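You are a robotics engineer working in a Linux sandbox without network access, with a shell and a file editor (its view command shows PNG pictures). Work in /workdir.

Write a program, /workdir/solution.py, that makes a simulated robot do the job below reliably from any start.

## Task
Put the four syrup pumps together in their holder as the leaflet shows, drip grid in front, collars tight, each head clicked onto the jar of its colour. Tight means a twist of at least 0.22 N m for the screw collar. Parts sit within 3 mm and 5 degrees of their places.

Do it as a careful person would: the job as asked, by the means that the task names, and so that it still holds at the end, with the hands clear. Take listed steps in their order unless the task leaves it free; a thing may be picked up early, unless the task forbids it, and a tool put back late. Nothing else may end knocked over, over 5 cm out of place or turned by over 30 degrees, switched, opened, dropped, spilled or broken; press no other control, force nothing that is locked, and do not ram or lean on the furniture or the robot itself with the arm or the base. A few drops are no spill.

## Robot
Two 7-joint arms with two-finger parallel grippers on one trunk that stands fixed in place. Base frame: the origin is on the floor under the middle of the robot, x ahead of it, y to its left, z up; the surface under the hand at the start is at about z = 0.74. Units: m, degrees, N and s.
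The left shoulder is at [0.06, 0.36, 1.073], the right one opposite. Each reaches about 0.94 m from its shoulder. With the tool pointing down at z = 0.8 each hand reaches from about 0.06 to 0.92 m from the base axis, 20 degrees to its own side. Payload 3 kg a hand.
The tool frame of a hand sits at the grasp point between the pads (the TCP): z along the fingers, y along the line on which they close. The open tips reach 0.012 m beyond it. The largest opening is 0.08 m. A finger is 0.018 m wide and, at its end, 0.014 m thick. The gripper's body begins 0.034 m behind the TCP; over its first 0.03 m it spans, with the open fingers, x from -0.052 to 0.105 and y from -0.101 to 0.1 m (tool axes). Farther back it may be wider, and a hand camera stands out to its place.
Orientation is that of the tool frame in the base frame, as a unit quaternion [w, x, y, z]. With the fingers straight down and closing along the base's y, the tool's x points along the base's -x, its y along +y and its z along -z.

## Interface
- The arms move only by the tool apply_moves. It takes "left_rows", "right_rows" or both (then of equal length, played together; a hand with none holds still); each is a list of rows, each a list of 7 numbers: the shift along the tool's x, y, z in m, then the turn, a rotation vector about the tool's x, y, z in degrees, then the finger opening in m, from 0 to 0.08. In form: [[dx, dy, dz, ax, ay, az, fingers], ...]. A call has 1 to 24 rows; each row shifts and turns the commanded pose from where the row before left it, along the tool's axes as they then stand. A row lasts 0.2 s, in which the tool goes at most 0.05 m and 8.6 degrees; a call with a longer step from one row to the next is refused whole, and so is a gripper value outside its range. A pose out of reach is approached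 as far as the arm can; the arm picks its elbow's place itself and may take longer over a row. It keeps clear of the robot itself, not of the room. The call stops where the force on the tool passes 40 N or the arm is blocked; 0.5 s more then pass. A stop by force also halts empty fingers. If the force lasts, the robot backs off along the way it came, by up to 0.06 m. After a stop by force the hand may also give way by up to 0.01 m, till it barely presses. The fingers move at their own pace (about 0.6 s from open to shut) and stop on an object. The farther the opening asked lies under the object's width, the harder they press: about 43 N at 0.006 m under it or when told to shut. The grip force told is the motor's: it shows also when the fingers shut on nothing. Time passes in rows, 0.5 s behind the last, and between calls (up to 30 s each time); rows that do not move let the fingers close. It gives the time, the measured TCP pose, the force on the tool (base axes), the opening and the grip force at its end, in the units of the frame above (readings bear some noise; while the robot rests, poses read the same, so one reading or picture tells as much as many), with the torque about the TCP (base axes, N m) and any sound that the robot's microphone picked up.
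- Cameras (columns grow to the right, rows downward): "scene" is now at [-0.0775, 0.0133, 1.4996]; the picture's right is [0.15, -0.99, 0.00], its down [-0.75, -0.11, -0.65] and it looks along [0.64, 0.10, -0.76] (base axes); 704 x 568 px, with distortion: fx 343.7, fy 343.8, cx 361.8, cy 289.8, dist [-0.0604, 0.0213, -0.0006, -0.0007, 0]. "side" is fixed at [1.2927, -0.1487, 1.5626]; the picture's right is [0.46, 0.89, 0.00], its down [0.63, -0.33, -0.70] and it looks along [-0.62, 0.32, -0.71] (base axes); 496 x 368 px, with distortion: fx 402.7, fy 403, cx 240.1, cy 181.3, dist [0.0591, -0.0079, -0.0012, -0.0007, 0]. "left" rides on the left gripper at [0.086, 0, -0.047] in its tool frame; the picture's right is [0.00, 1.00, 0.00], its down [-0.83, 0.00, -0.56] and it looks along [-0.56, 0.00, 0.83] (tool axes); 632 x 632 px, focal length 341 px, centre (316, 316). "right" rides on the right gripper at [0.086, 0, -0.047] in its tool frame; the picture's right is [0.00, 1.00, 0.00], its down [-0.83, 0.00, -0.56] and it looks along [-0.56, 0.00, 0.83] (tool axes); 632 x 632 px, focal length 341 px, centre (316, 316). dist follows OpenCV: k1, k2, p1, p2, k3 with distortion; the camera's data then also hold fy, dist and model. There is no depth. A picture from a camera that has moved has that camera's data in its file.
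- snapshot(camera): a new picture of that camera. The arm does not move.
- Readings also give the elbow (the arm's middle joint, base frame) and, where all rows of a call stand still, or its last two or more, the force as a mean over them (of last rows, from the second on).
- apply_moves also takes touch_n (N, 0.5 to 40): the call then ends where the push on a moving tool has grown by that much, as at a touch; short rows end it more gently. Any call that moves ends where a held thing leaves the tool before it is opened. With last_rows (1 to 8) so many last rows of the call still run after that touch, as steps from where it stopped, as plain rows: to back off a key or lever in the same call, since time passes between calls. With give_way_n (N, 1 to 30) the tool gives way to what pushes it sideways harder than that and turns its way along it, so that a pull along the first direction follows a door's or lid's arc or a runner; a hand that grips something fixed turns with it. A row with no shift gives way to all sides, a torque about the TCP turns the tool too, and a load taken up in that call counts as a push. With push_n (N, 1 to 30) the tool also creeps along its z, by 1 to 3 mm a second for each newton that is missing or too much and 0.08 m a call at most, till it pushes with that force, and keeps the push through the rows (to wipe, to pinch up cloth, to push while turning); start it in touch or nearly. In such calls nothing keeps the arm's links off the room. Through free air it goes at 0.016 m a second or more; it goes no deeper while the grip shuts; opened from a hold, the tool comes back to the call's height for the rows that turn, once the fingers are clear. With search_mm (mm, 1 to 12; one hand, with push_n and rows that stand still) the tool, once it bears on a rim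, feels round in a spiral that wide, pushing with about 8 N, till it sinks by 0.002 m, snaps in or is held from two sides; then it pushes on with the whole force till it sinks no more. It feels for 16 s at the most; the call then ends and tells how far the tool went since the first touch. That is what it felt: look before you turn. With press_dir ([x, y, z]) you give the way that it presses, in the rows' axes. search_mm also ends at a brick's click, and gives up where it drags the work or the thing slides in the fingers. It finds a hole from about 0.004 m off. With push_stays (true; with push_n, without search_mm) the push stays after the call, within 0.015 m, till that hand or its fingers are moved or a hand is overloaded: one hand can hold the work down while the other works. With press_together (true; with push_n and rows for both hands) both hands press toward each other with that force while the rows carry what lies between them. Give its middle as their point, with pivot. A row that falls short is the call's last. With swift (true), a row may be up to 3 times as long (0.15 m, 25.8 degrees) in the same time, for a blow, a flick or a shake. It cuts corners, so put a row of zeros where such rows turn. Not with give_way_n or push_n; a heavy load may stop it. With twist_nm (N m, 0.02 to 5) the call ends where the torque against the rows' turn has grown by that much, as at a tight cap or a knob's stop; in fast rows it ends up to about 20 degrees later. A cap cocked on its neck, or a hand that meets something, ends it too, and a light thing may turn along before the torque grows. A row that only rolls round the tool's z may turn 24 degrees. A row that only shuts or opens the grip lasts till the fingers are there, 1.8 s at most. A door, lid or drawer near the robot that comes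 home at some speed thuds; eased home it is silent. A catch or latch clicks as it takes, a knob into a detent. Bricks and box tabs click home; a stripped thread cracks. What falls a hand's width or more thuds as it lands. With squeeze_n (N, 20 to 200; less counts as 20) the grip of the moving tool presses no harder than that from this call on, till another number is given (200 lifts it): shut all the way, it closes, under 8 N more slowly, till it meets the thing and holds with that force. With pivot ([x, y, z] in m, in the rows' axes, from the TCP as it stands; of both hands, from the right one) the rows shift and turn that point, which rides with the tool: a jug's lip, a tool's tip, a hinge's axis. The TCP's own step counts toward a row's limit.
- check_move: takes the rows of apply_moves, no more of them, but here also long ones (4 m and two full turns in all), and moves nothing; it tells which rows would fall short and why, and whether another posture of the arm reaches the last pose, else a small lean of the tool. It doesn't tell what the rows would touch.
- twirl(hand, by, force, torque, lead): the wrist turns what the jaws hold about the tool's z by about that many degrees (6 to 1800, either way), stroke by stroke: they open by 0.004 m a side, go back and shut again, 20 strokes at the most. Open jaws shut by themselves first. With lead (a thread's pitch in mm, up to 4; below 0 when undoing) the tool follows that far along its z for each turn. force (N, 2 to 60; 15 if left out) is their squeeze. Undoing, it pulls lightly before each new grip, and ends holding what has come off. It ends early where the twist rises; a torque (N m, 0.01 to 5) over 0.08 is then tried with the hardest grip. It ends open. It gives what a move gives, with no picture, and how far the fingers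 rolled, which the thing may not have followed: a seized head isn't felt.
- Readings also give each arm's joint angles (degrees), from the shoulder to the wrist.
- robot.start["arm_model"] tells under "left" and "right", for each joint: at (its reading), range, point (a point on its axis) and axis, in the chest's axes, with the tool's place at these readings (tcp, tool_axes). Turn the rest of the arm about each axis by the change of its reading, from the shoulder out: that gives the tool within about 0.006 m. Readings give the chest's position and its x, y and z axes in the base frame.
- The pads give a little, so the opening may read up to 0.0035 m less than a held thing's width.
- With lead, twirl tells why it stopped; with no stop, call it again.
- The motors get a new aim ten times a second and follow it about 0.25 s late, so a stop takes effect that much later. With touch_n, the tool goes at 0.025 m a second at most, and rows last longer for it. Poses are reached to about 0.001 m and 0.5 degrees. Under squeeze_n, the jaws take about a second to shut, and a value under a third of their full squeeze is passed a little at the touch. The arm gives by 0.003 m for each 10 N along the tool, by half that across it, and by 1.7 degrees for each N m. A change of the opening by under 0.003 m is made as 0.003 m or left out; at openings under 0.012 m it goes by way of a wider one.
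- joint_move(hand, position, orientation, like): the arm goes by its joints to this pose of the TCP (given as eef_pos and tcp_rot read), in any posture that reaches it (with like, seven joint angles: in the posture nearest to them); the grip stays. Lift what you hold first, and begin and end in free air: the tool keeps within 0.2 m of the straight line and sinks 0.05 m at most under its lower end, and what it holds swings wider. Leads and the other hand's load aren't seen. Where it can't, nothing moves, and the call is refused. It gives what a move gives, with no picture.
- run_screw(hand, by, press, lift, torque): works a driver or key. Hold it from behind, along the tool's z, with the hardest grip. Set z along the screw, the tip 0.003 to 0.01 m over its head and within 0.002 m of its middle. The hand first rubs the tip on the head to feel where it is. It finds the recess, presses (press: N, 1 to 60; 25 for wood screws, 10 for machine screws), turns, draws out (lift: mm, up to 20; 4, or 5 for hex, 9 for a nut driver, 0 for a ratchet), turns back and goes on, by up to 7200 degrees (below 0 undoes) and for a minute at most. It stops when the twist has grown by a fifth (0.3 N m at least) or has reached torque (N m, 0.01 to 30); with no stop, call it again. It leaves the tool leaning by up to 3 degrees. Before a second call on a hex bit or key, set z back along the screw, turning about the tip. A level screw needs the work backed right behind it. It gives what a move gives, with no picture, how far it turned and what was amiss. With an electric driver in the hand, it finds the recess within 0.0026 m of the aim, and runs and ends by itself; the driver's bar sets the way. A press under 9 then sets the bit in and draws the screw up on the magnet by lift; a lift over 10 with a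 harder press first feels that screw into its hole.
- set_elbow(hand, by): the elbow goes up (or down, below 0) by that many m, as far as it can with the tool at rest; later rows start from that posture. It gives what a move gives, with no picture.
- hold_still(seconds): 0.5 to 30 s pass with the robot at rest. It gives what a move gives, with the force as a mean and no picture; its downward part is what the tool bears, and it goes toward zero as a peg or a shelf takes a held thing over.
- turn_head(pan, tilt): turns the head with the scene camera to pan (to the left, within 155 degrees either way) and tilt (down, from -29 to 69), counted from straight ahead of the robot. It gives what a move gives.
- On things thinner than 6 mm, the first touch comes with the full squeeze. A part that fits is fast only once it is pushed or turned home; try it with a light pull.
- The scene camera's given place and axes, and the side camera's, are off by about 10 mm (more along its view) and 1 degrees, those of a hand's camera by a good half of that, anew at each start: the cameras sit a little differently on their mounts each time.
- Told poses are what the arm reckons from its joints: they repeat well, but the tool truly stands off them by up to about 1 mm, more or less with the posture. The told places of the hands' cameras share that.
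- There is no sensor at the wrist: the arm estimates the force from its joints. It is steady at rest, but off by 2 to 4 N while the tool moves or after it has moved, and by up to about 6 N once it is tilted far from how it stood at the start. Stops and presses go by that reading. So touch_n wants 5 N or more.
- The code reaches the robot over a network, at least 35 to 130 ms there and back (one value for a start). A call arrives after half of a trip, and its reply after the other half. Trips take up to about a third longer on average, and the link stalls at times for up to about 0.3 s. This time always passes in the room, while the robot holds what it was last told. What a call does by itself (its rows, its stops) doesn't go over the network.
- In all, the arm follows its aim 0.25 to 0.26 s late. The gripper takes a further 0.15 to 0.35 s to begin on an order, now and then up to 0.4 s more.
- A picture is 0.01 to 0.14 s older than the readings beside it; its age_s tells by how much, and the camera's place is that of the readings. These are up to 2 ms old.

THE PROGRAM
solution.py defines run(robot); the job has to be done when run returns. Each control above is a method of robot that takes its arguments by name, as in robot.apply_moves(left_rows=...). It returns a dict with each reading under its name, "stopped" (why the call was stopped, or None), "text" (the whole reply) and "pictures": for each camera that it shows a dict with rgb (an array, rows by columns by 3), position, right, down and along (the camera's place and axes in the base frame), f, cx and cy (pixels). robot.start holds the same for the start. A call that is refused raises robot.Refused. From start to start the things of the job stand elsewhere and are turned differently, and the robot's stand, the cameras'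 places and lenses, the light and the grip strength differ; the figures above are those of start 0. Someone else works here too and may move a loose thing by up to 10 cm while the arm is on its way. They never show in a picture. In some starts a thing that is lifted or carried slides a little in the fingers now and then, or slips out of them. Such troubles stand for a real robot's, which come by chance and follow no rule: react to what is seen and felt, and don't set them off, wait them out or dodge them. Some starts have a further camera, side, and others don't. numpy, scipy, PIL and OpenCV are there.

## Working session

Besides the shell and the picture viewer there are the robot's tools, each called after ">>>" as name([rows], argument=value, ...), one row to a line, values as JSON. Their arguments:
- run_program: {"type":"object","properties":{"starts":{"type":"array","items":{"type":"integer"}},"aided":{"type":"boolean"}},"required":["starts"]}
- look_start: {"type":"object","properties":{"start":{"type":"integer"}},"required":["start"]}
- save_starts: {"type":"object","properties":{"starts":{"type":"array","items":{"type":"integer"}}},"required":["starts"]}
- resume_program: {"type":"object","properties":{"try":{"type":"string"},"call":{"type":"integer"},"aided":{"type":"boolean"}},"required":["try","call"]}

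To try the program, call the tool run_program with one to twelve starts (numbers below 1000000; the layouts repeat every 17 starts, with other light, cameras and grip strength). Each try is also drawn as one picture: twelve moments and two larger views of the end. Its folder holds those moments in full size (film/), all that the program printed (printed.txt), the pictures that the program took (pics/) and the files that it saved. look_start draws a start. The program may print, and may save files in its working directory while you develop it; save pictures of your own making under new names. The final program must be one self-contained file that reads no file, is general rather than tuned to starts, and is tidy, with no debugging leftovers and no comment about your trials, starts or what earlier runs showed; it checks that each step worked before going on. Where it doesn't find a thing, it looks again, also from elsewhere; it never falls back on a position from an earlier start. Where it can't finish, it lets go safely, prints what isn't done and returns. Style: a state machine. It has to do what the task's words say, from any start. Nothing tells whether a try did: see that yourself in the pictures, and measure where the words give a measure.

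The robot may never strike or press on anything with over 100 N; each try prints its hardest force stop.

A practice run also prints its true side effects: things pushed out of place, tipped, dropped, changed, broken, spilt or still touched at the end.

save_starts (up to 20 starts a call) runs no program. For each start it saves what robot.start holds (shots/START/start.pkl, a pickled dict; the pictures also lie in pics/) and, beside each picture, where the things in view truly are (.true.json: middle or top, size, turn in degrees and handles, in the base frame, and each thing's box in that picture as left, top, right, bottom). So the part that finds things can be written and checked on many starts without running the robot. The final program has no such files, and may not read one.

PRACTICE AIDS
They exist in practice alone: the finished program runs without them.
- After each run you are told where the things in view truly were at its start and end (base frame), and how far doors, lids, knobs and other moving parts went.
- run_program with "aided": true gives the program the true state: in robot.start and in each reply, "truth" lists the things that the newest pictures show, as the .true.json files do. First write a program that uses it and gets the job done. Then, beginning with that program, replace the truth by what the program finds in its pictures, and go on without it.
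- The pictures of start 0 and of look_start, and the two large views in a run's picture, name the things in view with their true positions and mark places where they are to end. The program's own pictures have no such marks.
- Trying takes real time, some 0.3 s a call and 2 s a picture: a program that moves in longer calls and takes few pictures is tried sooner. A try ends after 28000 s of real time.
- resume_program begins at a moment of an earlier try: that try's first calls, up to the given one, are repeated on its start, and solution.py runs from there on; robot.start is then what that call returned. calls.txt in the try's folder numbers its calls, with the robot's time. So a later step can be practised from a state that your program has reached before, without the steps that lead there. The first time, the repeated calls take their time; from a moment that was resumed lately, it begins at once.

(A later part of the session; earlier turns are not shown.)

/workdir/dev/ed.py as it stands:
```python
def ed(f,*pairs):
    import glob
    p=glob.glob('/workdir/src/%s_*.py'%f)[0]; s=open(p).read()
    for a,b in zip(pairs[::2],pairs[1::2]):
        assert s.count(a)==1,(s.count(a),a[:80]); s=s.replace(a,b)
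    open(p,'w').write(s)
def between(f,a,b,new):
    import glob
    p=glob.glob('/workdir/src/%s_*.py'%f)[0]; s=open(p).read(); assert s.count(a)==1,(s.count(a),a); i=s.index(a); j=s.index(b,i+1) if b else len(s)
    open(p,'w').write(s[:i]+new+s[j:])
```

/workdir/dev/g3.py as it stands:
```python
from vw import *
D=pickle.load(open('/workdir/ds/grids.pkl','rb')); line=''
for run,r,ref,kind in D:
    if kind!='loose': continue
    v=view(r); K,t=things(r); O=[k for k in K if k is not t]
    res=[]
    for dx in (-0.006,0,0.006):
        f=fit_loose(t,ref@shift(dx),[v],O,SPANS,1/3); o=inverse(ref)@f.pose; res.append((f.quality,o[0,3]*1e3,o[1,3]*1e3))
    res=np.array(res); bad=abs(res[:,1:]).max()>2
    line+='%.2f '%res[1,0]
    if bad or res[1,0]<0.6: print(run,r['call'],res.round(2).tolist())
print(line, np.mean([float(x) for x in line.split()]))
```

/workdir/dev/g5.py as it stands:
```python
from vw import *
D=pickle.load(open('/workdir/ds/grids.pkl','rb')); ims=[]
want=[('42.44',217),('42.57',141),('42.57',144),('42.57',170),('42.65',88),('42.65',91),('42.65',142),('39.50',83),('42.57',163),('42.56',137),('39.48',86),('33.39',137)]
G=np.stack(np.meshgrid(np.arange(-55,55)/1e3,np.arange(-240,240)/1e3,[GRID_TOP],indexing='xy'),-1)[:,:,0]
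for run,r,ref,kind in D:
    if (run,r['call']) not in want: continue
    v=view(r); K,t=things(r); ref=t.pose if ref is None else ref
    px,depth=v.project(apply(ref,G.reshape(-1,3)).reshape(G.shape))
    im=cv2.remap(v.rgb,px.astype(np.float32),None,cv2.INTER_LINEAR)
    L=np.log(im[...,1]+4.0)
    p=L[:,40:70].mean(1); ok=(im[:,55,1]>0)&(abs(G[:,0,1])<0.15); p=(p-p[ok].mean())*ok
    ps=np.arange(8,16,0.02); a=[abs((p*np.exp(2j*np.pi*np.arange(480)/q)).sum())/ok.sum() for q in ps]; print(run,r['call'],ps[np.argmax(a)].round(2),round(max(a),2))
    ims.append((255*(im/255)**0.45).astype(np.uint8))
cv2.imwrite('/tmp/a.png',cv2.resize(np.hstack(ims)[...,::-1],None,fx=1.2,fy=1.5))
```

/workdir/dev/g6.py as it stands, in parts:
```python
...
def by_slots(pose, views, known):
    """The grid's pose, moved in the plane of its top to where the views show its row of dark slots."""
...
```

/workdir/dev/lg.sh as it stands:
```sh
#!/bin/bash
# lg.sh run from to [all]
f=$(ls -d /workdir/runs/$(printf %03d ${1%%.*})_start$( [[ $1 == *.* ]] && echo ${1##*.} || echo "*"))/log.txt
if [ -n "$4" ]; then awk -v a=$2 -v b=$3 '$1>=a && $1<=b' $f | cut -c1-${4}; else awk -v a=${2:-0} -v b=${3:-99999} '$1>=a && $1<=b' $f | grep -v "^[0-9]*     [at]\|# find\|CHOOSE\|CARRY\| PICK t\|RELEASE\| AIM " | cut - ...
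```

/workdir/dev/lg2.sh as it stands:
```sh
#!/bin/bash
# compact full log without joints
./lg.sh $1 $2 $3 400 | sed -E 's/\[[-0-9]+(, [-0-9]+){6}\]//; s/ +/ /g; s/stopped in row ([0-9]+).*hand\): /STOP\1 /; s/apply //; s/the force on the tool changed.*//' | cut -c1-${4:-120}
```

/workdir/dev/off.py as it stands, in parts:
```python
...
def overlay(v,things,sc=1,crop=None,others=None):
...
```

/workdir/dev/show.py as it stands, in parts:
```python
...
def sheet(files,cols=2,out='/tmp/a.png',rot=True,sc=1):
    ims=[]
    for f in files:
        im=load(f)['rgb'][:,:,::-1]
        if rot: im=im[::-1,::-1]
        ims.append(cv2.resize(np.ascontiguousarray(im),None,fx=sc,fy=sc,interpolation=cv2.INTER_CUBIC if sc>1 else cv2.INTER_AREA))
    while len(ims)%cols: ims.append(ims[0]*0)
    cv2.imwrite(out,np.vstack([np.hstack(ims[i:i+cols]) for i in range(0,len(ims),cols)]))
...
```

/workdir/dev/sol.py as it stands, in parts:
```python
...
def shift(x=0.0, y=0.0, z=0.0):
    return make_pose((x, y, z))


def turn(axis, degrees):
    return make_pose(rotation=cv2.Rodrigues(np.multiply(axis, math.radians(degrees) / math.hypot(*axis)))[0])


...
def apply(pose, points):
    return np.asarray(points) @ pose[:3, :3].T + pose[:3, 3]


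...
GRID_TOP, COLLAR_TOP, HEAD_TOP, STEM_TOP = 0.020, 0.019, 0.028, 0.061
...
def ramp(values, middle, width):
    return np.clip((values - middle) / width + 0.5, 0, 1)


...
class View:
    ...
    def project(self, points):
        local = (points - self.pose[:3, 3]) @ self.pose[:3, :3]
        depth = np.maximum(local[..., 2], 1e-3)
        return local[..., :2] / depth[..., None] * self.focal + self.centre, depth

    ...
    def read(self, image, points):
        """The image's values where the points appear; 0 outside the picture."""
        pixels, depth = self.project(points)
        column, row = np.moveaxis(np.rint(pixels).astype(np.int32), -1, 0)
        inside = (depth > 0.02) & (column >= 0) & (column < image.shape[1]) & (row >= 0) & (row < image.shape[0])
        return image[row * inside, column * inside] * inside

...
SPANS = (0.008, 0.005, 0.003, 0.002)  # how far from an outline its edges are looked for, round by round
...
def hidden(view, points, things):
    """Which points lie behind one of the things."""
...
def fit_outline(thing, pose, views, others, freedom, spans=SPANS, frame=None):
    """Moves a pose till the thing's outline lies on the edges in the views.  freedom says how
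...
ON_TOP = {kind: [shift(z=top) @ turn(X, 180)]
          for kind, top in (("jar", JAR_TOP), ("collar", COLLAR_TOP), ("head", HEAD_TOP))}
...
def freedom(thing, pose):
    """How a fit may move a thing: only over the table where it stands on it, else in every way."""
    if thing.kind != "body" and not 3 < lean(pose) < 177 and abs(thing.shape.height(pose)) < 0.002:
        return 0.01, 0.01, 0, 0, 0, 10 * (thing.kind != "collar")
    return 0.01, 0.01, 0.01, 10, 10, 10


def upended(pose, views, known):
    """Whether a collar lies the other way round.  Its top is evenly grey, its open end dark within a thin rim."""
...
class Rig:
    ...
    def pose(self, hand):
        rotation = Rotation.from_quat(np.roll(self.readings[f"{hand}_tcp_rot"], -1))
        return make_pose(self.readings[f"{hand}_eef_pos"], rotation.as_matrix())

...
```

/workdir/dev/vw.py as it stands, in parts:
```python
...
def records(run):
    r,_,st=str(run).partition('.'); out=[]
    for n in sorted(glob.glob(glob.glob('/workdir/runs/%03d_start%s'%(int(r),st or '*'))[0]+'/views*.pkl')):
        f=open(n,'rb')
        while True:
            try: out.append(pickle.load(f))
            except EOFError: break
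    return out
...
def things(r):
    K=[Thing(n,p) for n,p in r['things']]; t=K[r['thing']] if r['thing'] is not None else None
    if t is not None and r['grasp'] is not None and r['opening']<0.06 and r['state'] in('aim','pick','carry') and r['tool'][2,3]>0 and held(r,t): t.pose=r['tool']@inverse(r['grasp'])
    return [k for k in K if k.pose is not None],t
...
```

View /tmp/a.png

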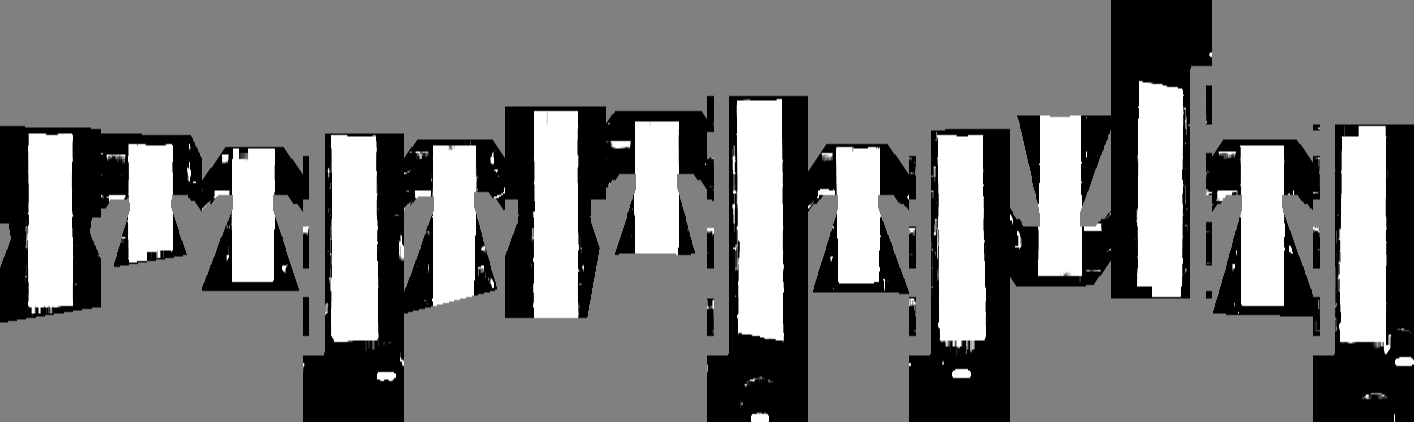

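```bash
cd /workdir/dev; cp -r ../src src_run042; python - <<'E'
from ed import *
between('d','def fit_loose(','def any_way_round','''def by_slots(pose, views, known):
    """The grid's pose, moved in the plane of its top to where the views show its row of dark slots."""
    along, across = np.mgrid[-300:301:2, -50:51] / 1000
    points, votes = apply(pose @ shift(z=GRID_TOP), np.outer(across, X) + np.outer(along, Y)), 0
    for view in views:
        light = np.log(view.read(view.rgb[..., 1], points) + 4.0).reshape(along.shape)
        light = ndimage.uniform_filter(light, (1, 3))
        slots = ramp(ndimage.grey_closing(light, (7, 1)) - light, 0.3, 0.2) * (light < 4.6)
        shown = ((view.read(view.free, points) > 0) & ~hidden(view, points, known)).reshape(along.shape)
        votes += (ndimage.grey_closing(slots, (7, 1)) - 0.5) * ndimage.minimum_filter(shown, (23, 3))
    found = [(0.05, 0, 0, 0)]
    for yaw in np.radians(np.arange(-5, 5.1, 0.5)):
        turned = ndimage.affine_transform(votes, [[1, 0], [-2 * yaw, 1]], (0, 300 * yaw), order=1)
        scores = ndimage.uniform_filter(turned, (159, 41), mode="constant")
        scores -= 0.3 * np.hypot(along, across) + 0.02 * abs(yaw)  # in doubt it has not moved
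        found.append((scores.max(), yaw, across.flat[scores.argmax()], along.flat[scores.argmax()]))
    _, yaw, *place = max(found)
    return pose @ turn(Z, math.degrees(yaw)) @ shift(*place)


def fit_loose(thing, pose, views, known, spans=SPANS, share=1):
    """The fit of a thing that lies about, with a share of its freedom.  The outline alone does not
    tell where along its length the grid lies, nor which way up a collar is."""
    free = share * np.array(freedom(thing, pose))
    fit = fit_outline(thing, pose, views, known, free, spans)
    if thing.kind == "grid":
        return fit_outline(thing, by_slots(fit.pose, views, known), views, known, free, SPANS[2:])
    if thing.kind == "collar" and fit.quality > 0.3 and upended(fit.pose, views, known):
        return fit_outline(thing, fit.pose @ ON_TOP["collar"][0], views, known, free, spans)
    return fit


''')
E
python g3.py; cat t14.py; cat st.py
```

```text
33.36 67 [[0.59, -1.17, 18.25], [0.6, -1.16, 18.22], [0.76, -1.02, -3.38]]
39.44 101 [[0.71, -3.57, -0.01], [0.69, -3.61, -0.01], [0.69, -3.6, -0.03]]
39.44 104 [[0.7, -3.59, 0.24], [0.68, -3.6, 0.25], [0.68, -3.59, 0.25]]
39.47 88 [[0.91, 0.12, -3.21], [0.94, 0.11, -3.19], [0.95, 0.12, -3.18]]
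39.51 113 [[0.87, -0.86, 5.48], [0.8, -0.91, 5.54], [0.85, -0.91, 5.83]]
39.53 68 [[0.72, 1.11, 3.77], [0.67, 1.12, 3.85], [0.64, 1.04, 3.93]]
42.44 217 [[0.66, 4.74, -0.65], [0.65, 4.73, -0.64], [0.7, 4.73, -0.42]]
42.44 220 [[0.67, 4.7, -0.61], [0.67, 4.7, -0.61], [0.67, 4.7, -0.4]]
42.49 92 [[0.69, 0.54, 2.29], [0.73, 0.66, 2.57], [0.71, 0.54, 2.92]]
42.56 137 [[0.56, -0.52, -3.16], [0.61, -0.21, -2.0], [0.48, 0.47, -3.31]]
42.57 144 [[0.79, -9.41, 42.97], [0.78, -9.43, 43.02], [0.75, -9.4, 45.17]]
42.62 114 [[0.86, -0.04, -3.0], [0.86, -0.03, -2.9], [0.86, -0.03, -2.9]]
42.64 92 [[0.64, -1.0, -2.01], [0.62, -0.99, -1.95], [0.65, -0.99, -1.85]]
42.65 91 [[0.49, -8.91, 99.44], [0.38, -9.18, 95.72], [0.75, -9.17, 99.89]]
0.83 0.88 0.80 0.60 0.72 0.86 0.76 0.84 0.86 0.65 0.76 0.81 0.92 0.93 0.93 1.00 0.69 0.68 0.94 0.73 0.82 1.00 0.94 0.62 0.87 0.80 0.64 0.71 0.76 1.00 0.95 0.80 0.81 0.91 0.67 0.67 0.75 0.86 0.79 0.88 0.65 0.67 0.89 0.97 0.64 0.73 0.86 0.61 0.86 0.78 0.79 0.90 0.90 0.93 0.88 1.00 0.98 0.77 0.94 0.86 0.80 0.62 0.69 0.38  0.8053125000000001
# replay first survey of runs, compare with what the run itself found
from st import *
for run in sys.argv[1:]:
    R=records(run); S=[r for r in R if r['call']<=37]; mo=[r for r in R if r['mounts']][0]['mounts']
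    for r in S: r['mounts']=mo
    V=[view(r) for r in S]; t0=time.time()
    j=object.__new__(Job); j.things=[Thing(n) for n in NAMES]; j.holder=j.things[0]; j.table=None; j.seats={}; j.fast=set()
    Q=[]; C=[]; _f=sol.find
    def find(vol,name,*a):
        r=_f(vol,name,*a); Q.extend((name,f.quality) for f in r); C.extend((f.count,name) for f in r); return r
    sol.find=find; j.locate(V); sol.find=_f
    ref=[Thing(n,p) for n,p in [r for r in R if r['call']>37 and r['state']!='survey'][0]['things'] if p is not None]
    bad=[(t.name,None if t.pose is None else t.middle.round(3)) for t in j.things if t.pose is None or min([np.linalg.norm(t.middle-u.middle) for u in ref if u.name==t.name]+[1])>0.003]
    print(run,'%.0fs'%(time.time()-t0),'diff',bad,'minq',{k:round(min(q for n,q in Q if n.endswith(k)),2) for k in('jar','head','collar','body','grid')},min(C),flush=True)
from vw import *
_s=open('/workdir/dev/instr.py').read(); exec(_s[_s.index('def _unplain'):_s.index('for _s in State')])
np.set_printoptions(precision=4,suppress=True,linewidth=170)
def state(run,call,name):
    r,_,st=str(run).partition('.'); d=glob.glob('/workdir/runs/%03d_start%s'%(int(r),st or '*'))[0]
    S=pickle.load(open(d+'/states.pkl','rb')); j=object.__new__(Job); D=_unplain(pickle.loads(S[call,name]),{})
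    j.rig=object.__new__(Rig); j.rig.mounts,j.rig.commanded,j.rig.fingers=D.pop('rig'); j.rig.pose=lambda h:j.rig.commanded[h]; j.__dict__.update(D); return j
```

```bash
cd /workdir/dev; sed -i "s/^want=.*/want=[('33.36',64),('33.36',67),('39.47',88),('39.51',113),('39.53',68),('42.62',114),('42.56',137)]/" g5.py; python g5.py >/dev/null
```

```text
(no output)
```

View /tmp/a.png

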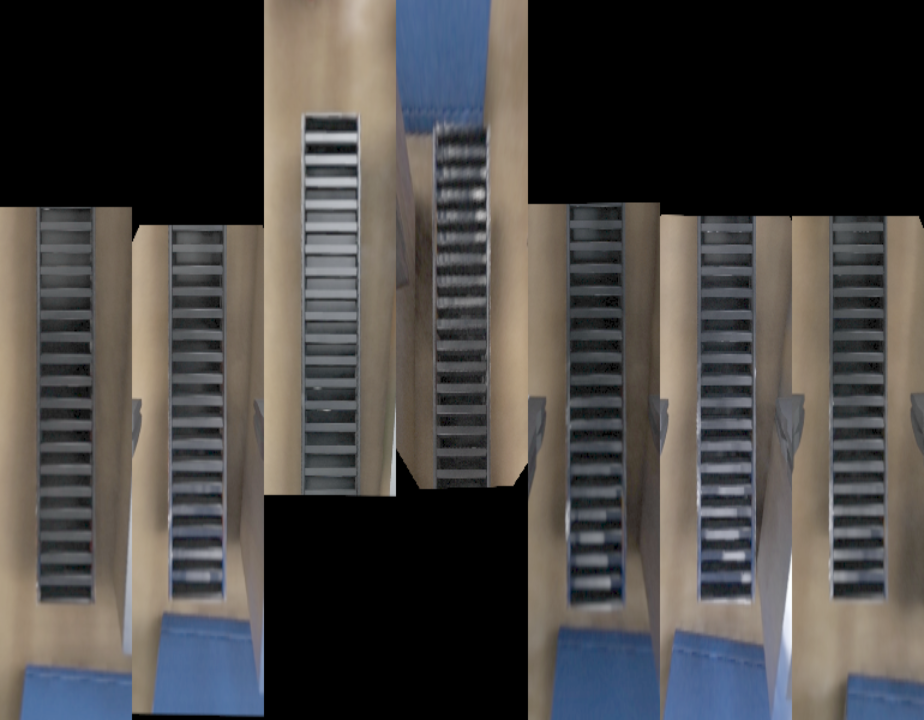

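```bash
cd /workdir/dev; python - <<'E'
from ed import *
ed('d','''    _, yaw, *place = max(found)
    return pose @ turn(Z, math.degrees(yaw)) @ shift(*place)
''','''    _, yaw, x, y = max(found)
    grazing = all(view.pose[2, 3] < pose[2, 3] + 0.15 for view in views)  # then the ends show only roughly
    return pose @ turn(Z, math.degrees(yaw)) @ shift(x, 0 if grazing and abs(y) < 0.025 else y)
''')
E
python g3.py; sed -i "s/    print(run,'%.0fs'/    print('  grid',(inverse(next(u for u in ref if u.name=='grid').pose)@next(u for u in j.things if u.name=='grid').pose)[:3,3]*1e3)\n&/" t14.py; python t14.py 42.44 39.44 39.47 39.50 42.46 42.65
```

```text
33.36 67 [[0.76, -1.05, -3.4], [0.75, -1.04, -3.35], [0.76, -1.02, -3.38]]
33.39 137 [[0.65, -0.67, -2.51], [0.64, -0.66, -2.53], [0.52, 0.53, -2.57]]
39.44 101 [[0.71, -3.57, -0.01], [0.69, -3.61, -0.01], [0.69, -3.6, -0.03]]
39.44 104 [[0.7, -3.59, 0.24], [0.68, -3.6, 0.25], [0.68, -3.59, 0.25]]
39.45 110 [[0.77, 0.06, -3.54], [0.74, -0.07, -3.51], [0.76, -0.04, -3.44]]
39.47 88 [[0.91, 0.12, -3.21], [0.94, 0.11, -3.19], [0.95, 0.12, -3.18]]
39.54 123 [[0.86, 0.06, -2.54], [0.87, 0.05, -2.53], [0.87, 0.02, -2.55]]
42.44 217 [[0.66, 4.74, -0.65], [0.65, 4.73, -0.64], [0.7, 4.73, -0.42]]
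42.44 220 [[0.67, 4.7, -0.61], [0.67, 4.7, -0.61], [0.67, 4.7, -0.4]]
42.56 137 [[0.56, -0.52, -3.16], [0.56, -0.26, -3.57], [0.48, 0.47, -3.31]]
42.57 144 [[0.79, -9.41, 42.97], [0.78, -9.43, 43.02], [0.75, -9.4, 45.17]]
42.62 114 [[0.86, -0.04, -3.0], [0.86, -0.03, -2.9], [0.86, -0.03, -2.9]]
42.65 91 [[0.49, -8.91, 99.44], [0.38, -9.18, 95.72], [0.75, -9.17, 99.89]]
0.83 0.88 0.80 0.75 0.72 0.85 0.76 0.84 0.86 0.64 0.76 0.81 0.92 0.94 0.93 1.00 0.69 0.68 0.94 0.74 0.82 1.00 0.94 0.65 0.87 0.80 0.64 0.61 0.76 1.00 0.95 0.76 0.81 0.91 0.67 0.68 0.75 0.87 0.79 0.86 0.65 0.67 0.89 0.97 0.64 0.68 0.86 0.56 0.86 0.78 0.79 0.90 0.90 0.93 0.88 1.00 0.98 0.77 0.94 0.86 0.80 0.69 0.69 0.38  0.80546875Traceback (most recent call last):
  File "/workdir/dev/t14.py", line 14, in <module>
    print('  grid',(inverse(next(u for u in ref if u.name=='grid').pose)@next(u for u in j.things if u.name=='grid').pose)[:3,3]*1e3)
                            ~~~~^^^^^^^^^^^^^^^^^^^^^^^^^^^^^^^^^^
StopIteration
```

```bash
cd /workdir/dev; cat ../runs/042_start59/printed.txt | head -20; ./lg.sh 42.59 | grep -n "purple head" | head -24
```

```text
release: the purple head is not where it was put
The purple head is not in its seat.
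carry: the hand was stopped: stopped in row 13 (right hand): the held thing left the tool; the commanded pose is now the measured one
The collar is not in its seat.
The body is not in its seat.
The purple jar is not in its seat.
pick: the fingers do not hold the purple jar
pick: the fingers do not hold the purple jar
pick: the fingers do not hold the purple jar
pick: the fingers do not hold the purple jar
pick: the fingers do not hold the purple jar
pick: the fingers do not hold the purple jar
dev stop
Not done: purple jar not fitted, body not fitted, collar not fitted, purple head not fitted
calls 1591 t 3070 real 4740 cpu 1308
199:524   # watch purple head q0.22 n120 [0. 0. 0.] [0. 0. 0.] 
225:592   # watch purple head q0.32 n122 [0. 0. 0.] [0. 0. 0.] 
237:623   plan PICK right purple head [ 0.688 -0.32   0.757] lean0 c0.0 [ 0.  0. 17.] skew0 purple c0.5 cpu0
238:627   # sight purple head q0.98 n132 [ 0.3 -0.8  0. ] [ 0.   0.  -0.1] 
239:631   # sight purple head q0.98 n122 [-0.4 -0.6  0. ] [ 0.   0.  -0.1] 
240:636   # check_load purple head q0.96 n75 [-0.2 -0.   0.6] [ 0.3 -0.7 -0.3] 
241:636   # check_load purple head q0.96 n74 [-0.2 -0.   0.8] [ 0.3 -1.1 -0.3] 
242:642   # check_load purple head q0.98 n74 [ 0.1 -0.   0.1] [ 0.1 -0.1 -0.1] 
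243:642   # check_load purple head q0.97 n73 [ 0.5 -0.   0.5] [ 0.2 -0.6 -0.1] 
245:642 FIT t1428 right purple head
246:653   # sits purple head q0.12 n125 [ 4.3  1.8 -1.1] [-0.3 -0.4  1.2] 
247:653 !!! TROUBLE the purple head is not where it was put
248:653 RECOVER t1447 right purple head
253:694   # sits purple head q0.01 n1290 [-0.7 -0.8  0.2] [0.1 0.1 0.3] 
255:694   plan PICK right purple head [ 0.489 -0.051  0.777] lean7 c1.9 [-4. -7. 13.] skew0 None c6.8 cpu11
256:698   # sight purple head q0.54 n127 [ 1.2 -0.3 -1.3] [ 1.1 -0.2  0.5] 
257:698   plan PICK right purple head [ 0.495 -0.046  0.776] lean17 c2.6 [2. 8. 6.] skew0 None c5.4 cpu3
258:701   # sight purple head q0.95 n131 [ 0.1 -0.  -0.1] [ 0.6 -0.6  0. ] 
259:704   # sight purple head q0.88 n125 [ 0.8  0.7 -0.4] [0.7 0.9 0.1] 
260:709   # check_load purple head q0.74 n69 [0.7 0.3 0.6] [-0.5 -0.3  1.2] 
261:709   # check_load purple head q0.73 n72 [0.5 0.1 0.8] [-1.5  1.4  1.3] 
263:711 RECOVER t1553 right purple head
285:833   # watch purple head q0.22 n94 [0. 0. 0.] [0. 0. 0.] 
287:836   # watch purple head q0.19 n110 [0. 0. 0.] [0. 0. 0.] 
```

```bash
cd /workdir/dev; ./lg2.sh 42.59 642 660 170; python vw.py 42.59 642 653 698 701 709
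```

```text
642 # check_load purple head q0.98 n74 [ 0.1 -0. 0.1] [ 0.1 -0.1 -0.1] 
642 # check_load purple head q0.97 n73 [ 0.5 -0. 0.5] [ 0.2 -0.6 -0.1] 
642 # aim collar q0.78 n103 [0.2 0.1 0. ] [0. 0. 0.] 
642 FIT t1428 right purple head
643 r 7 T6 [0.6445, 0.1844, 0.9169] [-0.7, -2.1, 0.4] 0.0321 
644 r 15 T6 [0.6448, 0.1847, 0.9047] [-0.1, -1.2, 1.0] 0.0321 STOP13 
645 r 10 [0.6454, 0.1851, 0.8981] [-3.1, -4.9, 16.4] 0.0321 
646 r 2 [0.6453, 0.185, 0.898] [-0.6, -2.2, 11.5] 0.0321 
647 r 10 [0.6471, 0.1854, 0.8891] [-1.6, -5.3, 27.8] 0.0319 heard: snap
648 r 2 [0.6473, 0.1854, 0.8891] [-1.7, -3.2, 17.0] 0.0319 
648 RELEASE t1440 right purple head
649 r 1 [0.6474, 0.1847, 0.8897] [-1.3, -5.8, 1.9] 0.0551 
650 r 9 [0.6414, 0.1812, 0.9478] [-0.3, -1.0, -1.6] 0.0559 
651 r 3 [0.643, 0.1813, 0.9599] [-0.8, -0.8, -1.5] 0.0559 
653 # sits purple head q0.12 n125 [ 4.3 1.8 -1.1] [-0.3 -0.4 1.2] 
653 !!! TROUBLE the purple head is not where it was put
653 RECOVER t1447 right purple head
654 r 1 [0.6432, 0.1808, 0.9597] [-0.7, 0.1, -1.7] 0.064 
655 r 9 [0.6352, 0.1739, 1.0296] [0.0, -1.6, -2.4] 0.064 
655 SURVEY t1451
656 r 13 [0.6055, -0.1934, 1.0807] [-0.8, -2.0, 0.1] 0.064 heard: thud, thud
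657 r 13 [0.577, -0.5595, 1.1308] [-0.3, -0.9, 0.3] 0.064 
```

View /tmp/a.png

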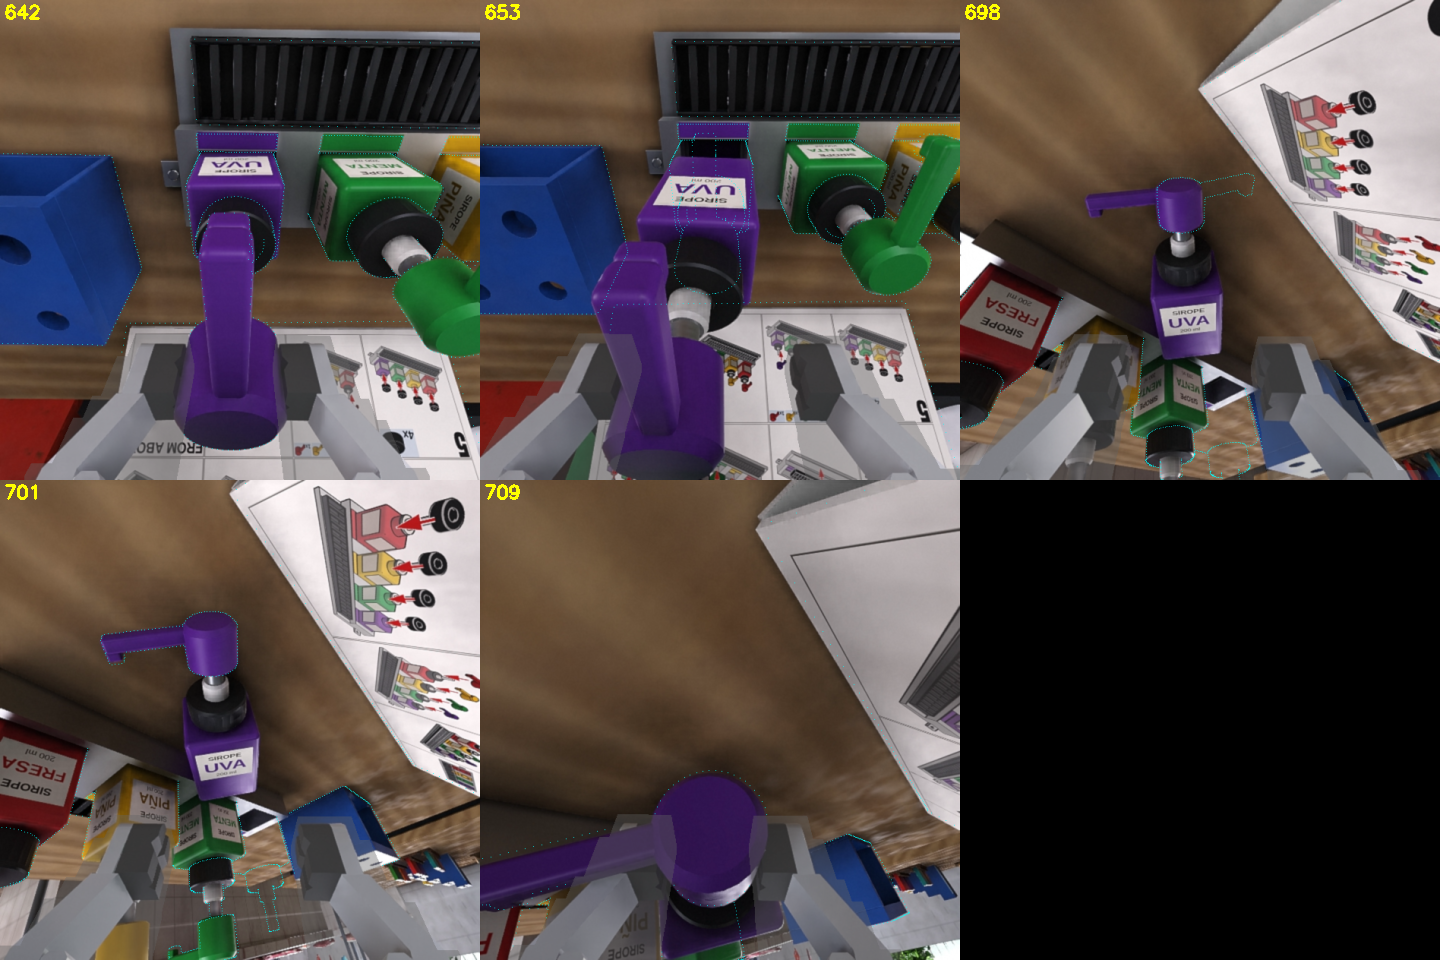

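```bash
cd /workdir/dev; cat ../src/f_rig.py | sed -n 1,160p | grep -n "def press" -A14; cat > h9.py <<'E'
import glob,re,sys
for d in sorted(glob.glob('/workdir/runs/0[34]*_start*')):
    if int(d.split('/')[-1][:3]) not in [int(a) for a in sys.argv[1:]]: continue
    L=open(d+'/log.txt').read().split('\n'); out=[]
    for i,l in enumerate(L):
        if ' FIT ' in l and 'head' in l:
            seq=[]
            for m in L[i+1:i+14]:
                if 'RELEASE' in m or 'AIM' in m or 'TROUBLE' in m: break
                g=re.findall(r'\[([^\]]*)\]',m)
                if len(g)>=2 and '#' not in m: seq.append((float(g[0].split(',')[2]),float(g[1].split(',')[2]),'heard' in m))
            if len(seq)>2: out.append(' '.join('%.0f/%.0f%s'%((z-0.88)*1e3,f,'*'*h) for z,f,h in [seq[1]]+seq[2::2]))
    print(d.split('/')[-1],' | '.join(out))
E
python h9.py 33 39 42; grep -l "# clings" ../runs/*/log.txt | head; grep -h "RELEASE" -A8 ../runs/0[234]*/log.txt | grep -c " AIM "
```

```text
110:    def press(self, hand, force):
111-        """Presses straight down, then takes the load off the arm.  Tells whether something clicked."""
112-        down = (-self.pose(hand)[2, :3]).tolist()
113-        self.call("apply_moves", **{f"{hand}_rows": [self.row(hand, np.eye(4))] * 10}, push_n=force, press_dir=down)
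114-        clicked = self.told("snap")
115-        self.sync(hand)
116-        self.play({hand: [shift(z=GIVE * max(0, self.readings[f"{hand}_force"][2])) @ self.commanded[hand]] * 2})
117-        self.sync(hand)
118-        return clicked or self.told("snap")
119-
120-    def joints(self, hand):
121-        return np.radians(self.readings[f"{hand}_joint angles"])
122-
123-    def raise_elbow(self, hand, by):
124-        self.call("set_elbow", hand=hand, by=float(by))
033_start34 24/-1 19/14 17/29 | 23/-1 17/14* | 26/0 21/17 17/28* | 26/0 22/18 17/30*
033_start35 31/1 49/1 | 26/1 19/15* | 23/2 18/16* | 25/-1 20/18 17/30* | 27/-0 22/19 18/30*
033_start36 25/-2 19/16 8/24 | 22/-1 16/17* | 27/-1 22/19 18/30* | 25/-0 19/19*
033_start37 23/0 17/16* | 24/-1 18/16 16/30* | 24/-2 19/17* | 26/0 17/17*
033_start38 24/-1 19/16 16/28* | 24/-2 18/17* | 23/1 21/19 16/29* | 25/-0 19/13*
033_start39 25/1 18/14 13/25 | 25/-0 20/17 16/31* | 24/-2 20/16 14/29* | 26/-0 22/19 17/29*
033_start40 
033_start41 23/2 18/15* | 26/2 22/18 18/30* | 25/-1 22/20 17/30* | 33/2 51/-2 | 27/0 20/14*
033_start42 23/0 21/19 17/29* | 22/0 21/19 11/22* | 24/-1 21/20 16/28* | 23/0 17/15*
033_start43 24/-2 17/15* | 25/-2 20/16 18/30* | 24/-1 17/18* | 24/0 19/14*
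039_start44 
039_start45 25/6 21/19 17/29* | 25/-0 17/19* | 25/0 17/20* | 31/-1 31/19 28/30
039_start46 25/-2 17/20* | 25/-1 19/17* | 25/-1 17/18* | 26/-1 18/20*
039_start47 24/-0 17/19* | 25/0 21/19 17/31* | 24/0 18/16 16/30* | 25/-2 18/19*
039_start48 26/2 21/19 17/30* | 26/1 17/20* | 25/-0 20/18 18/30* | 24/1 17/18*
039_start49 26/-0 18/17 17/29* | 25/-2 17/21* | 25/-2 17/21* | 26/-2 19/20*
039_start50 25/1 17/16* | 23/0 17/20* | 22/1 16/18* | 23/0 16/20*
039_start51 25/0 17/19* | 25/1 17/19* | 25/1 20/21 16/30* | 26/3 21/20 14/29*
039_start52 23/0 17/20* | 25/-0 17/19* | 24/-2 17/16* | 24/0 18/20*
039_start53 23/2 22/20 17/29* | 23/0 17/21* | 26/0 18/19* | 28/1 23/19 19/29*
039_start54 24/0 18/17* | 26/-0 17/19* | 22/1 16/19* | 25/-0 21/20 17/31*
039_start55 25/1 17/18* | 25/-2 17/21* | 24/-2 16/20* | 27/2 19/17*
042_start44 
042_start46 25/-1 17/16* | 26/1 18/20* | 26/-1 17/20* | 27/-1 18/18*
042_start49 26/-2 17/17* | 22/-1 17/20* | 24/-3 17/19* | 24/-0 18/20*
042_start56 
042_start57 
042_start58 
042_start59 25/0 17/16* | 22/0 16/21* | 25/-0 17/20* | 25/1 18/16 9/28*
042_start60 23/-1 17/19* | 24/-1 17/16* | 26/-0 18/16* | 26/-0 18/20*
042_start61 24/-0 16/20* | 25/-1 21/20 16/30* | 26/-0 18/19* | 26/-1 19/18*
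042_start62 24/-0 18/19* | 22/0 16/19* | 24/-2 17/21* | 26/0 18/16*
042_start64 23/0 17/19* | 25/-1 17/19* | 25/0 16/19* | 26/-1 18/17*
042_start65 
0
```

```bash
cd /workdir/dev; sed -n 1,108p ../src/f_rig.py; cat ../runs/042_start56/printed.txt | head; cat ../runs/042_start58/printed.txt | head -14;  ./lg.sh 42.56 | grep "TROUBLE\|SURVEY\|RECOVER"; ./lg.sh 42.58 | grep "TROUBLE\|SURVEY\|RECOVER"
```

```text
# ---------------------------------------------------------------- the robot

MOST_ROWS = 24
EMPTY, LOADED, SLOW = (0.045, 8.0), (0.03, 6.0), (0.01, 3.0)  # how far a row goes and turns
GIVE = 0.00025  # how far the arm yields to a newton
OVERHEAD_Z = 1.10
# The left hand's places, each with yaw and pitch; the right hand mirrors them.
SURVEY = ((0.46, 0.48, 1.08, 0, -15), (0.46, 0.17, 1.08, 0, -15), (0.68, 0.15, 1.08, 0, -10),
          (0.68, 0.48, 1.08, 0, -10), (0.74, 0.40, 1.08, -80, 0), (0.76, 0.33, 1.08, -170, 0),
          (0.72, 0.17, 1.06, -120, -5), (0.58, 0.17, 1.06, -60, 0), (0.55, 0.30, 1.08, 30, 0))
PARK = (0.58, 0.56, 1.13, 0, 0)


class Trouble(Exception):
    """A step did not work."""


def mirrored(hand, x, y, z, yaw, pitch):
    side = 1 if hand == "left" else -1
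    return downward((x, side * y, z), side * yaw, pitch)


def paced(poses, step, degrees):
    """Runs of row poses along a way.  Each fits into one call and begins and ends gently."""
    lengths = [max(distance(a, b) / step, angle(a, b) / degrees, 1e-6) for a, b in itertools.pairwise(poses)]
    marks = np.cumsum([0, *lengths])
    runs = math.ceil(marks[-1] / (MOST_ROWS - 2))
    rows = np.arange(math.ceil(marks[-1] / runs + 1.5))
    speeds = np.minimum(1, np.minimum((rows + 1) / 2, (len(rows) - rows) / 3))
    for run in range(runs):
        places = np.interp((run + np.cumsum(speeds) / speeds.sum()) * marks[-1] / runs, marks, range(len(poses)))
        firsts = np.minimum(places.astype(int), len(poses) - 2)
        yield [blend(poses[first], poses[first + 1], [place - first])[0] for place, first in zip(places, firsts)]


class Rig:
    """The two hands and their cameras.  Rows are steps from the commanded pose, so that is kept."""

    def __init__(self, robot):
        self.robot, self.readings, self.mounts = robot, robot.start, {}
        self.commanded = {hand: self.pose(hand) for hand in HANDS}
        self.fingers = {hand: self.opening(hand) for hand in HANDS}

    def pose(self, hand):
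        rotation = Rotation.from_quat(np.roll(self.readings[f"{hand}_tcp_rot"], -1))
        return make_pose(self.readings[f"{hand}_eef_pos"], rotation.as_matrix())

    def opening(self, hand):
        return float(np.clip(self.readings[f"{hand}_opening"], 0, 0.08))

    def told(self, words):
        return words in self.readings["text"]

    def call(self, control, **arguments):
        try:
            self.readings = getattr(self.robot, control)(**arguments)
        except self.robot.Refused as refusal:
            raise Trouble(f"{control} was refused: {refusal}") from refusal

    def sync(self, hand):
        self.commanded[hand] = self.pose(hand)

    def row(self, hand, step):
        return np.r_[step[:3, 3], Rotation.from_matrix(step[:3, :3]).as_rotvec(True), self.fingers[hand]].tolist()

    def play(self, runs, **options):
        """One call that leads each hand through its poses.  Tells whether a touch ended it."""
        rows, count = {}, max(map(len, runs.values()))
        for hand, poses in runs.items():
            poses = [self.commanded[hand], *poses, *[poses[-1]] * (count - len(poses))]
            steps = [inverse(a) @ b for a, b in itertools.pairwise(poses)]
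            rows[f"{hand}_rows"] = [self.row(hand, step) for step in steps]
        self.call("apply_moves", **rows, **options)
        stopped = self.readings["stopped"]
        for hand, poses in runs.items():
            self.commanded[hand] = self.pose(hand) if stopped else poses[-1]
        if stopped and not ("touch_n" in options and ("the force on the tool" in stopped or "blocked" in stopped)):
            raise Trouble(f"the hand was stopped: {stopped}")
        return bool(stopped)

    def follow(self, hand, poses, pace):
        """Leads a hand along a way through free air."""
        for way in (poses, poses[-1:]):
            if not alike(self.commanded[hand], self.pose(hand), 0.0015, 0.7):
                self.sync(hand)
            for run in paced([self.commanded[hand], *way], *pace):
                self.play({hand: run})
            if alike(self.pose(hand), poses[-1], 0.005, 3):
                return
            if not alike(self.pose(hand), poses[-1], 0.02, 8):
                break
        if not alike(self.pose(hand), poses[-1], 0.008, 4):
            raise Trouble(f"the {hand} hand fell short")

    def push(self, hand, poses, step, **options):
        """Leads a hand through poses in short rows.  Tells whether a touch ended that."""
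        rows = []
        for a, b in itertools.pairwise([self.commanded[hand], *poses]):
            count = math.ceil(max(distance(a, b) / step, angle(a, b) / 2, 1))
            rows += list(blend(a, b, np.arange(1, count + 1) / count))
        return any(self.play({hand: rows[first:first + MOST_ROWS]}, **options)
                   for first in range(0, len(rows), MOST_ROWS))

    def grip(self, hand, opening):
        self.fingers[hand] = min(opening, 0.08)
        self.play({hand: [self.commanded[hand]]})
carry: the hand was stopped: stopped in row 15 (right hand): the held thing left the tool; the commanded pose is now the measured one
fit: the hand was stopped: stopped in row 21 (right hand): the held thing left the tool; the commanded pose is now the measured one
No body can be taken.
Not done: body not fitted, collar not fitted, collar not fitted, collar not fitted, collar not fitted, red head not fitted, yellow head not fitted, green head not fitted, purple head not fitted
calls 560 t 965 real 1381 cpu 154
carry: the hand was stopped: stopped in row 5 (left hand): the held thing left the tool; the commanded pose is now the measured one
carry: the hand was stopped: stopped in row 4 (left hand): the held thing left the tool; the commanded pose is now the measured one
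carry: the hand was stopped: stopped in row 11 (right hand): the held thing left the tool; the commanded pose is now the measured one
carry: the hand was stopped: stopped in row 10 (left hand): the held thing left the tool; the commanded pose is now the measured one
No collar can be taken.
Not done: collar not fitted, red head not fitted, yellow head not fitted, green head not fitted, purple head not fitted
calls 813 t 1568 real 2109 cpu 161
0 SURVEY t0
347 !!! TROUBLE the hand was stopped: stopped in row 15 (right hand): the held thing left the tool; the commanded pose is now the 
347 RECOVER t609 right body
349 SURVEY t612
432 !!! TROUBLE the hand was stopped: stopped in row 21 (right hand): the held thing left the tool; the commanded pose is now the 
432 RECOVER t742 right body
440 SURVEY t771
0 SURVEY t0
134 !!! TROUBLE the hand was stopped: stopped in row 5 (left hand): the held thing left the tool; the commanded pose is now the me
134 RECOVER t240 left red jar
136 SURVEY t244
239 !!! TROUBLE the hand was stopped: stopped in row 4 (left hand): the held thing left the tool; the commanded pose is now the me
239 RECOVER t382 left purple jar
241 SURVEY t385
545 !!! TROUBLE the hand was stopped: stopped in row 11 (right hand): the held thing left the tool; the commanded pose is now the 
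545 RECOVER t1078 right collar
551 SURVEY t1094
693 !!! TROUBLE the hand was stopped: stopped in row 10 (left hand): the held thing left the tool; the commanded pose is now the m
693 RECOVER t1406 left collar
695 SURVEY t1409
```

```bash
cd /workdir/dev; ./lg2.sh 42.56 428 442 150; ./lg2.sh 42.58 690 815 150 | grep -v "^[0-9]* [lr]* [0-9]* \[" | head -20; python - <<'E'
from vw import *
ims=[]
for run,a,b,pt in (('42.56',441,480,None),('42.58',696,735,(0.585,-0.035,0.773))):
    R=[r for r in records(run) if a<=r['call']<=b]
    if pt is None:
        r=[r for r in records(run) if r['call']<=432][-1]; pt=(*r['tool'][:2,3],0.86)
    V=sorted([(np.linalg.norm(view(r).project(np.array(pt))[0]-316),k) for k,r in enumerate(R)])[:4]
    for _,k in V:
        v=view(R[k]); K,t=things(R[k]); ims.append(overlay(v,[],3,(np.array(pt),180)))
sheet(ims,4)
E
```

```text
428 r 18 [0.653, 0.1046, 0.9931] [-1.6, 5.5, 0.7] 0.011 
428 AIM t736 right body
429 r 2 [0.6512, 0.1058, 0.9928] [-2.0, 4.4, 1.2] 0.011 
431 # check_load body q0.91 n107 [ 0.2 0. -0.1] [ 0. -0. -0.] 
431 # check_load body q0.91 n107 [ 0.2 0. -0. ] [-0.1 0.5 -0. ] 
431 # aim green jar q0.00 n0 [0. 0. 0.] [0. 0. 0.] 
431 FIT t738 right body
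432 r 24 T6 [0.6518, 0.1062, 0.936] [-0.8, 5.6, 2.4] 0.0035 STOP21 the held thing left the tool; the commanded pose is now th
432 !!! TROUBLE the hand was stopped: STOP21 the held thing left the tool; the commanded pose is now the measured one
432 RECOVER t742 right body
433 r 5 [0.6512, 0.1066, 0.9664] [-1.6, 5.6, 1.3] 0.0 
434 r 3 [0.6511, 0.1065, 1.0002] [-1.6, 4.2, 1.5] 0.0 
435 r 18 [0.5284, 0.1033, 1.0004] [-1.7, 3.2, -0.9] 0.0 
436 r 24 T6 [0.5288, 0.1032, 0.9043] [0.6, 1.9, 0.3] 0.0 
437 r 24 T6 [0.529, 0.1042, 0.8093] [-1.7, 2.4, 0.7] 0.0 
438 r 12 T6 [0.5291, 0.1038, 0.7616] [-1.7, 3.9, 0.2] 0.0 
439 r 1 [0.529, 0.1037, 0.7616] [-1.8, 3.9, 0.2] 0.0249 
440 r 15 [0.5222, 0.1053, 0.8904] [-0.6, 1.9, 0.1] 0.0249 
440 SURVEY t771
441 r 18 [0.5827, -0.5593, 1.13] [-0.7, 1.9, 0.5] 0.0249 
442 set_e r 0 [0.5827, -0.5597, 1.1304] [-0.2, 1.6, 0.3] 0.0249 
691 # check_load collar q0.73 n106 [0.3 0. 0. ] [ 0. -0.3 -0. ] 
691 # check_load collar q0.72 n106 [ 1. 0.2 -0.5] [ 0.3 -1.1 -0. ] 
691 CARRY t1401 left collar
693 !!! TROUBLE the hand was stopped: STOP10 the held thing left the tool; the commanded pose is now the measured one
693 RECOVER t1406 left collar
695 SURVEY t1409
697 joint l 0 [0.5795, 0.5598, 1.1299] [0.5, -1.2, -0.9] 0.0582 
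734 # sits grid q0.66 n886 [ 0.1 -0.1 0. ] [ 0. 0. -0.3] 
734 # sits body q0.90 n791 [-0.6 0.9 -0.6] [-0.1 -0.1 -0.1] 
734 # sits collar q0.64 n1388 [ 0.7 0.3 -0.1] [0.2 0.1 0.2] 
734 # sits collar q0.82 n1237 [0.1 0. 0.4] [0.4 0.7 0. ] 
734 # sits collar q0.84 n1357 [ 0.1 -0.1 0.2] [0.7 0.3 0.1] 
734 # find collar []
771 # sits grid q0.66 n1686 [-0.1 0. 0. ] [ 0. 0. -0.2] 
771 # sits body q0.89 n1536 [-0. -0. -0.6] [-0.1 -0. -0.1] 
771 # sits collar q0.65 n2535 [ 0. -0.1 -0. ] [0. 0.3 0.2] 
771 # sits collar q0.81 n2191 [ 0.2 -0.1 0.3] [ 0.6 0.5 -0.2] 
771 # sits collar q0.83 n2481 [ 0.1 -0.1 0.2] [0.5 0.3 0.4] 
771 # find collar []
808 # sits grid q0.65 n2414 [ 0.1 -0. 0. ] [ 0. 0. -0.2] 
```

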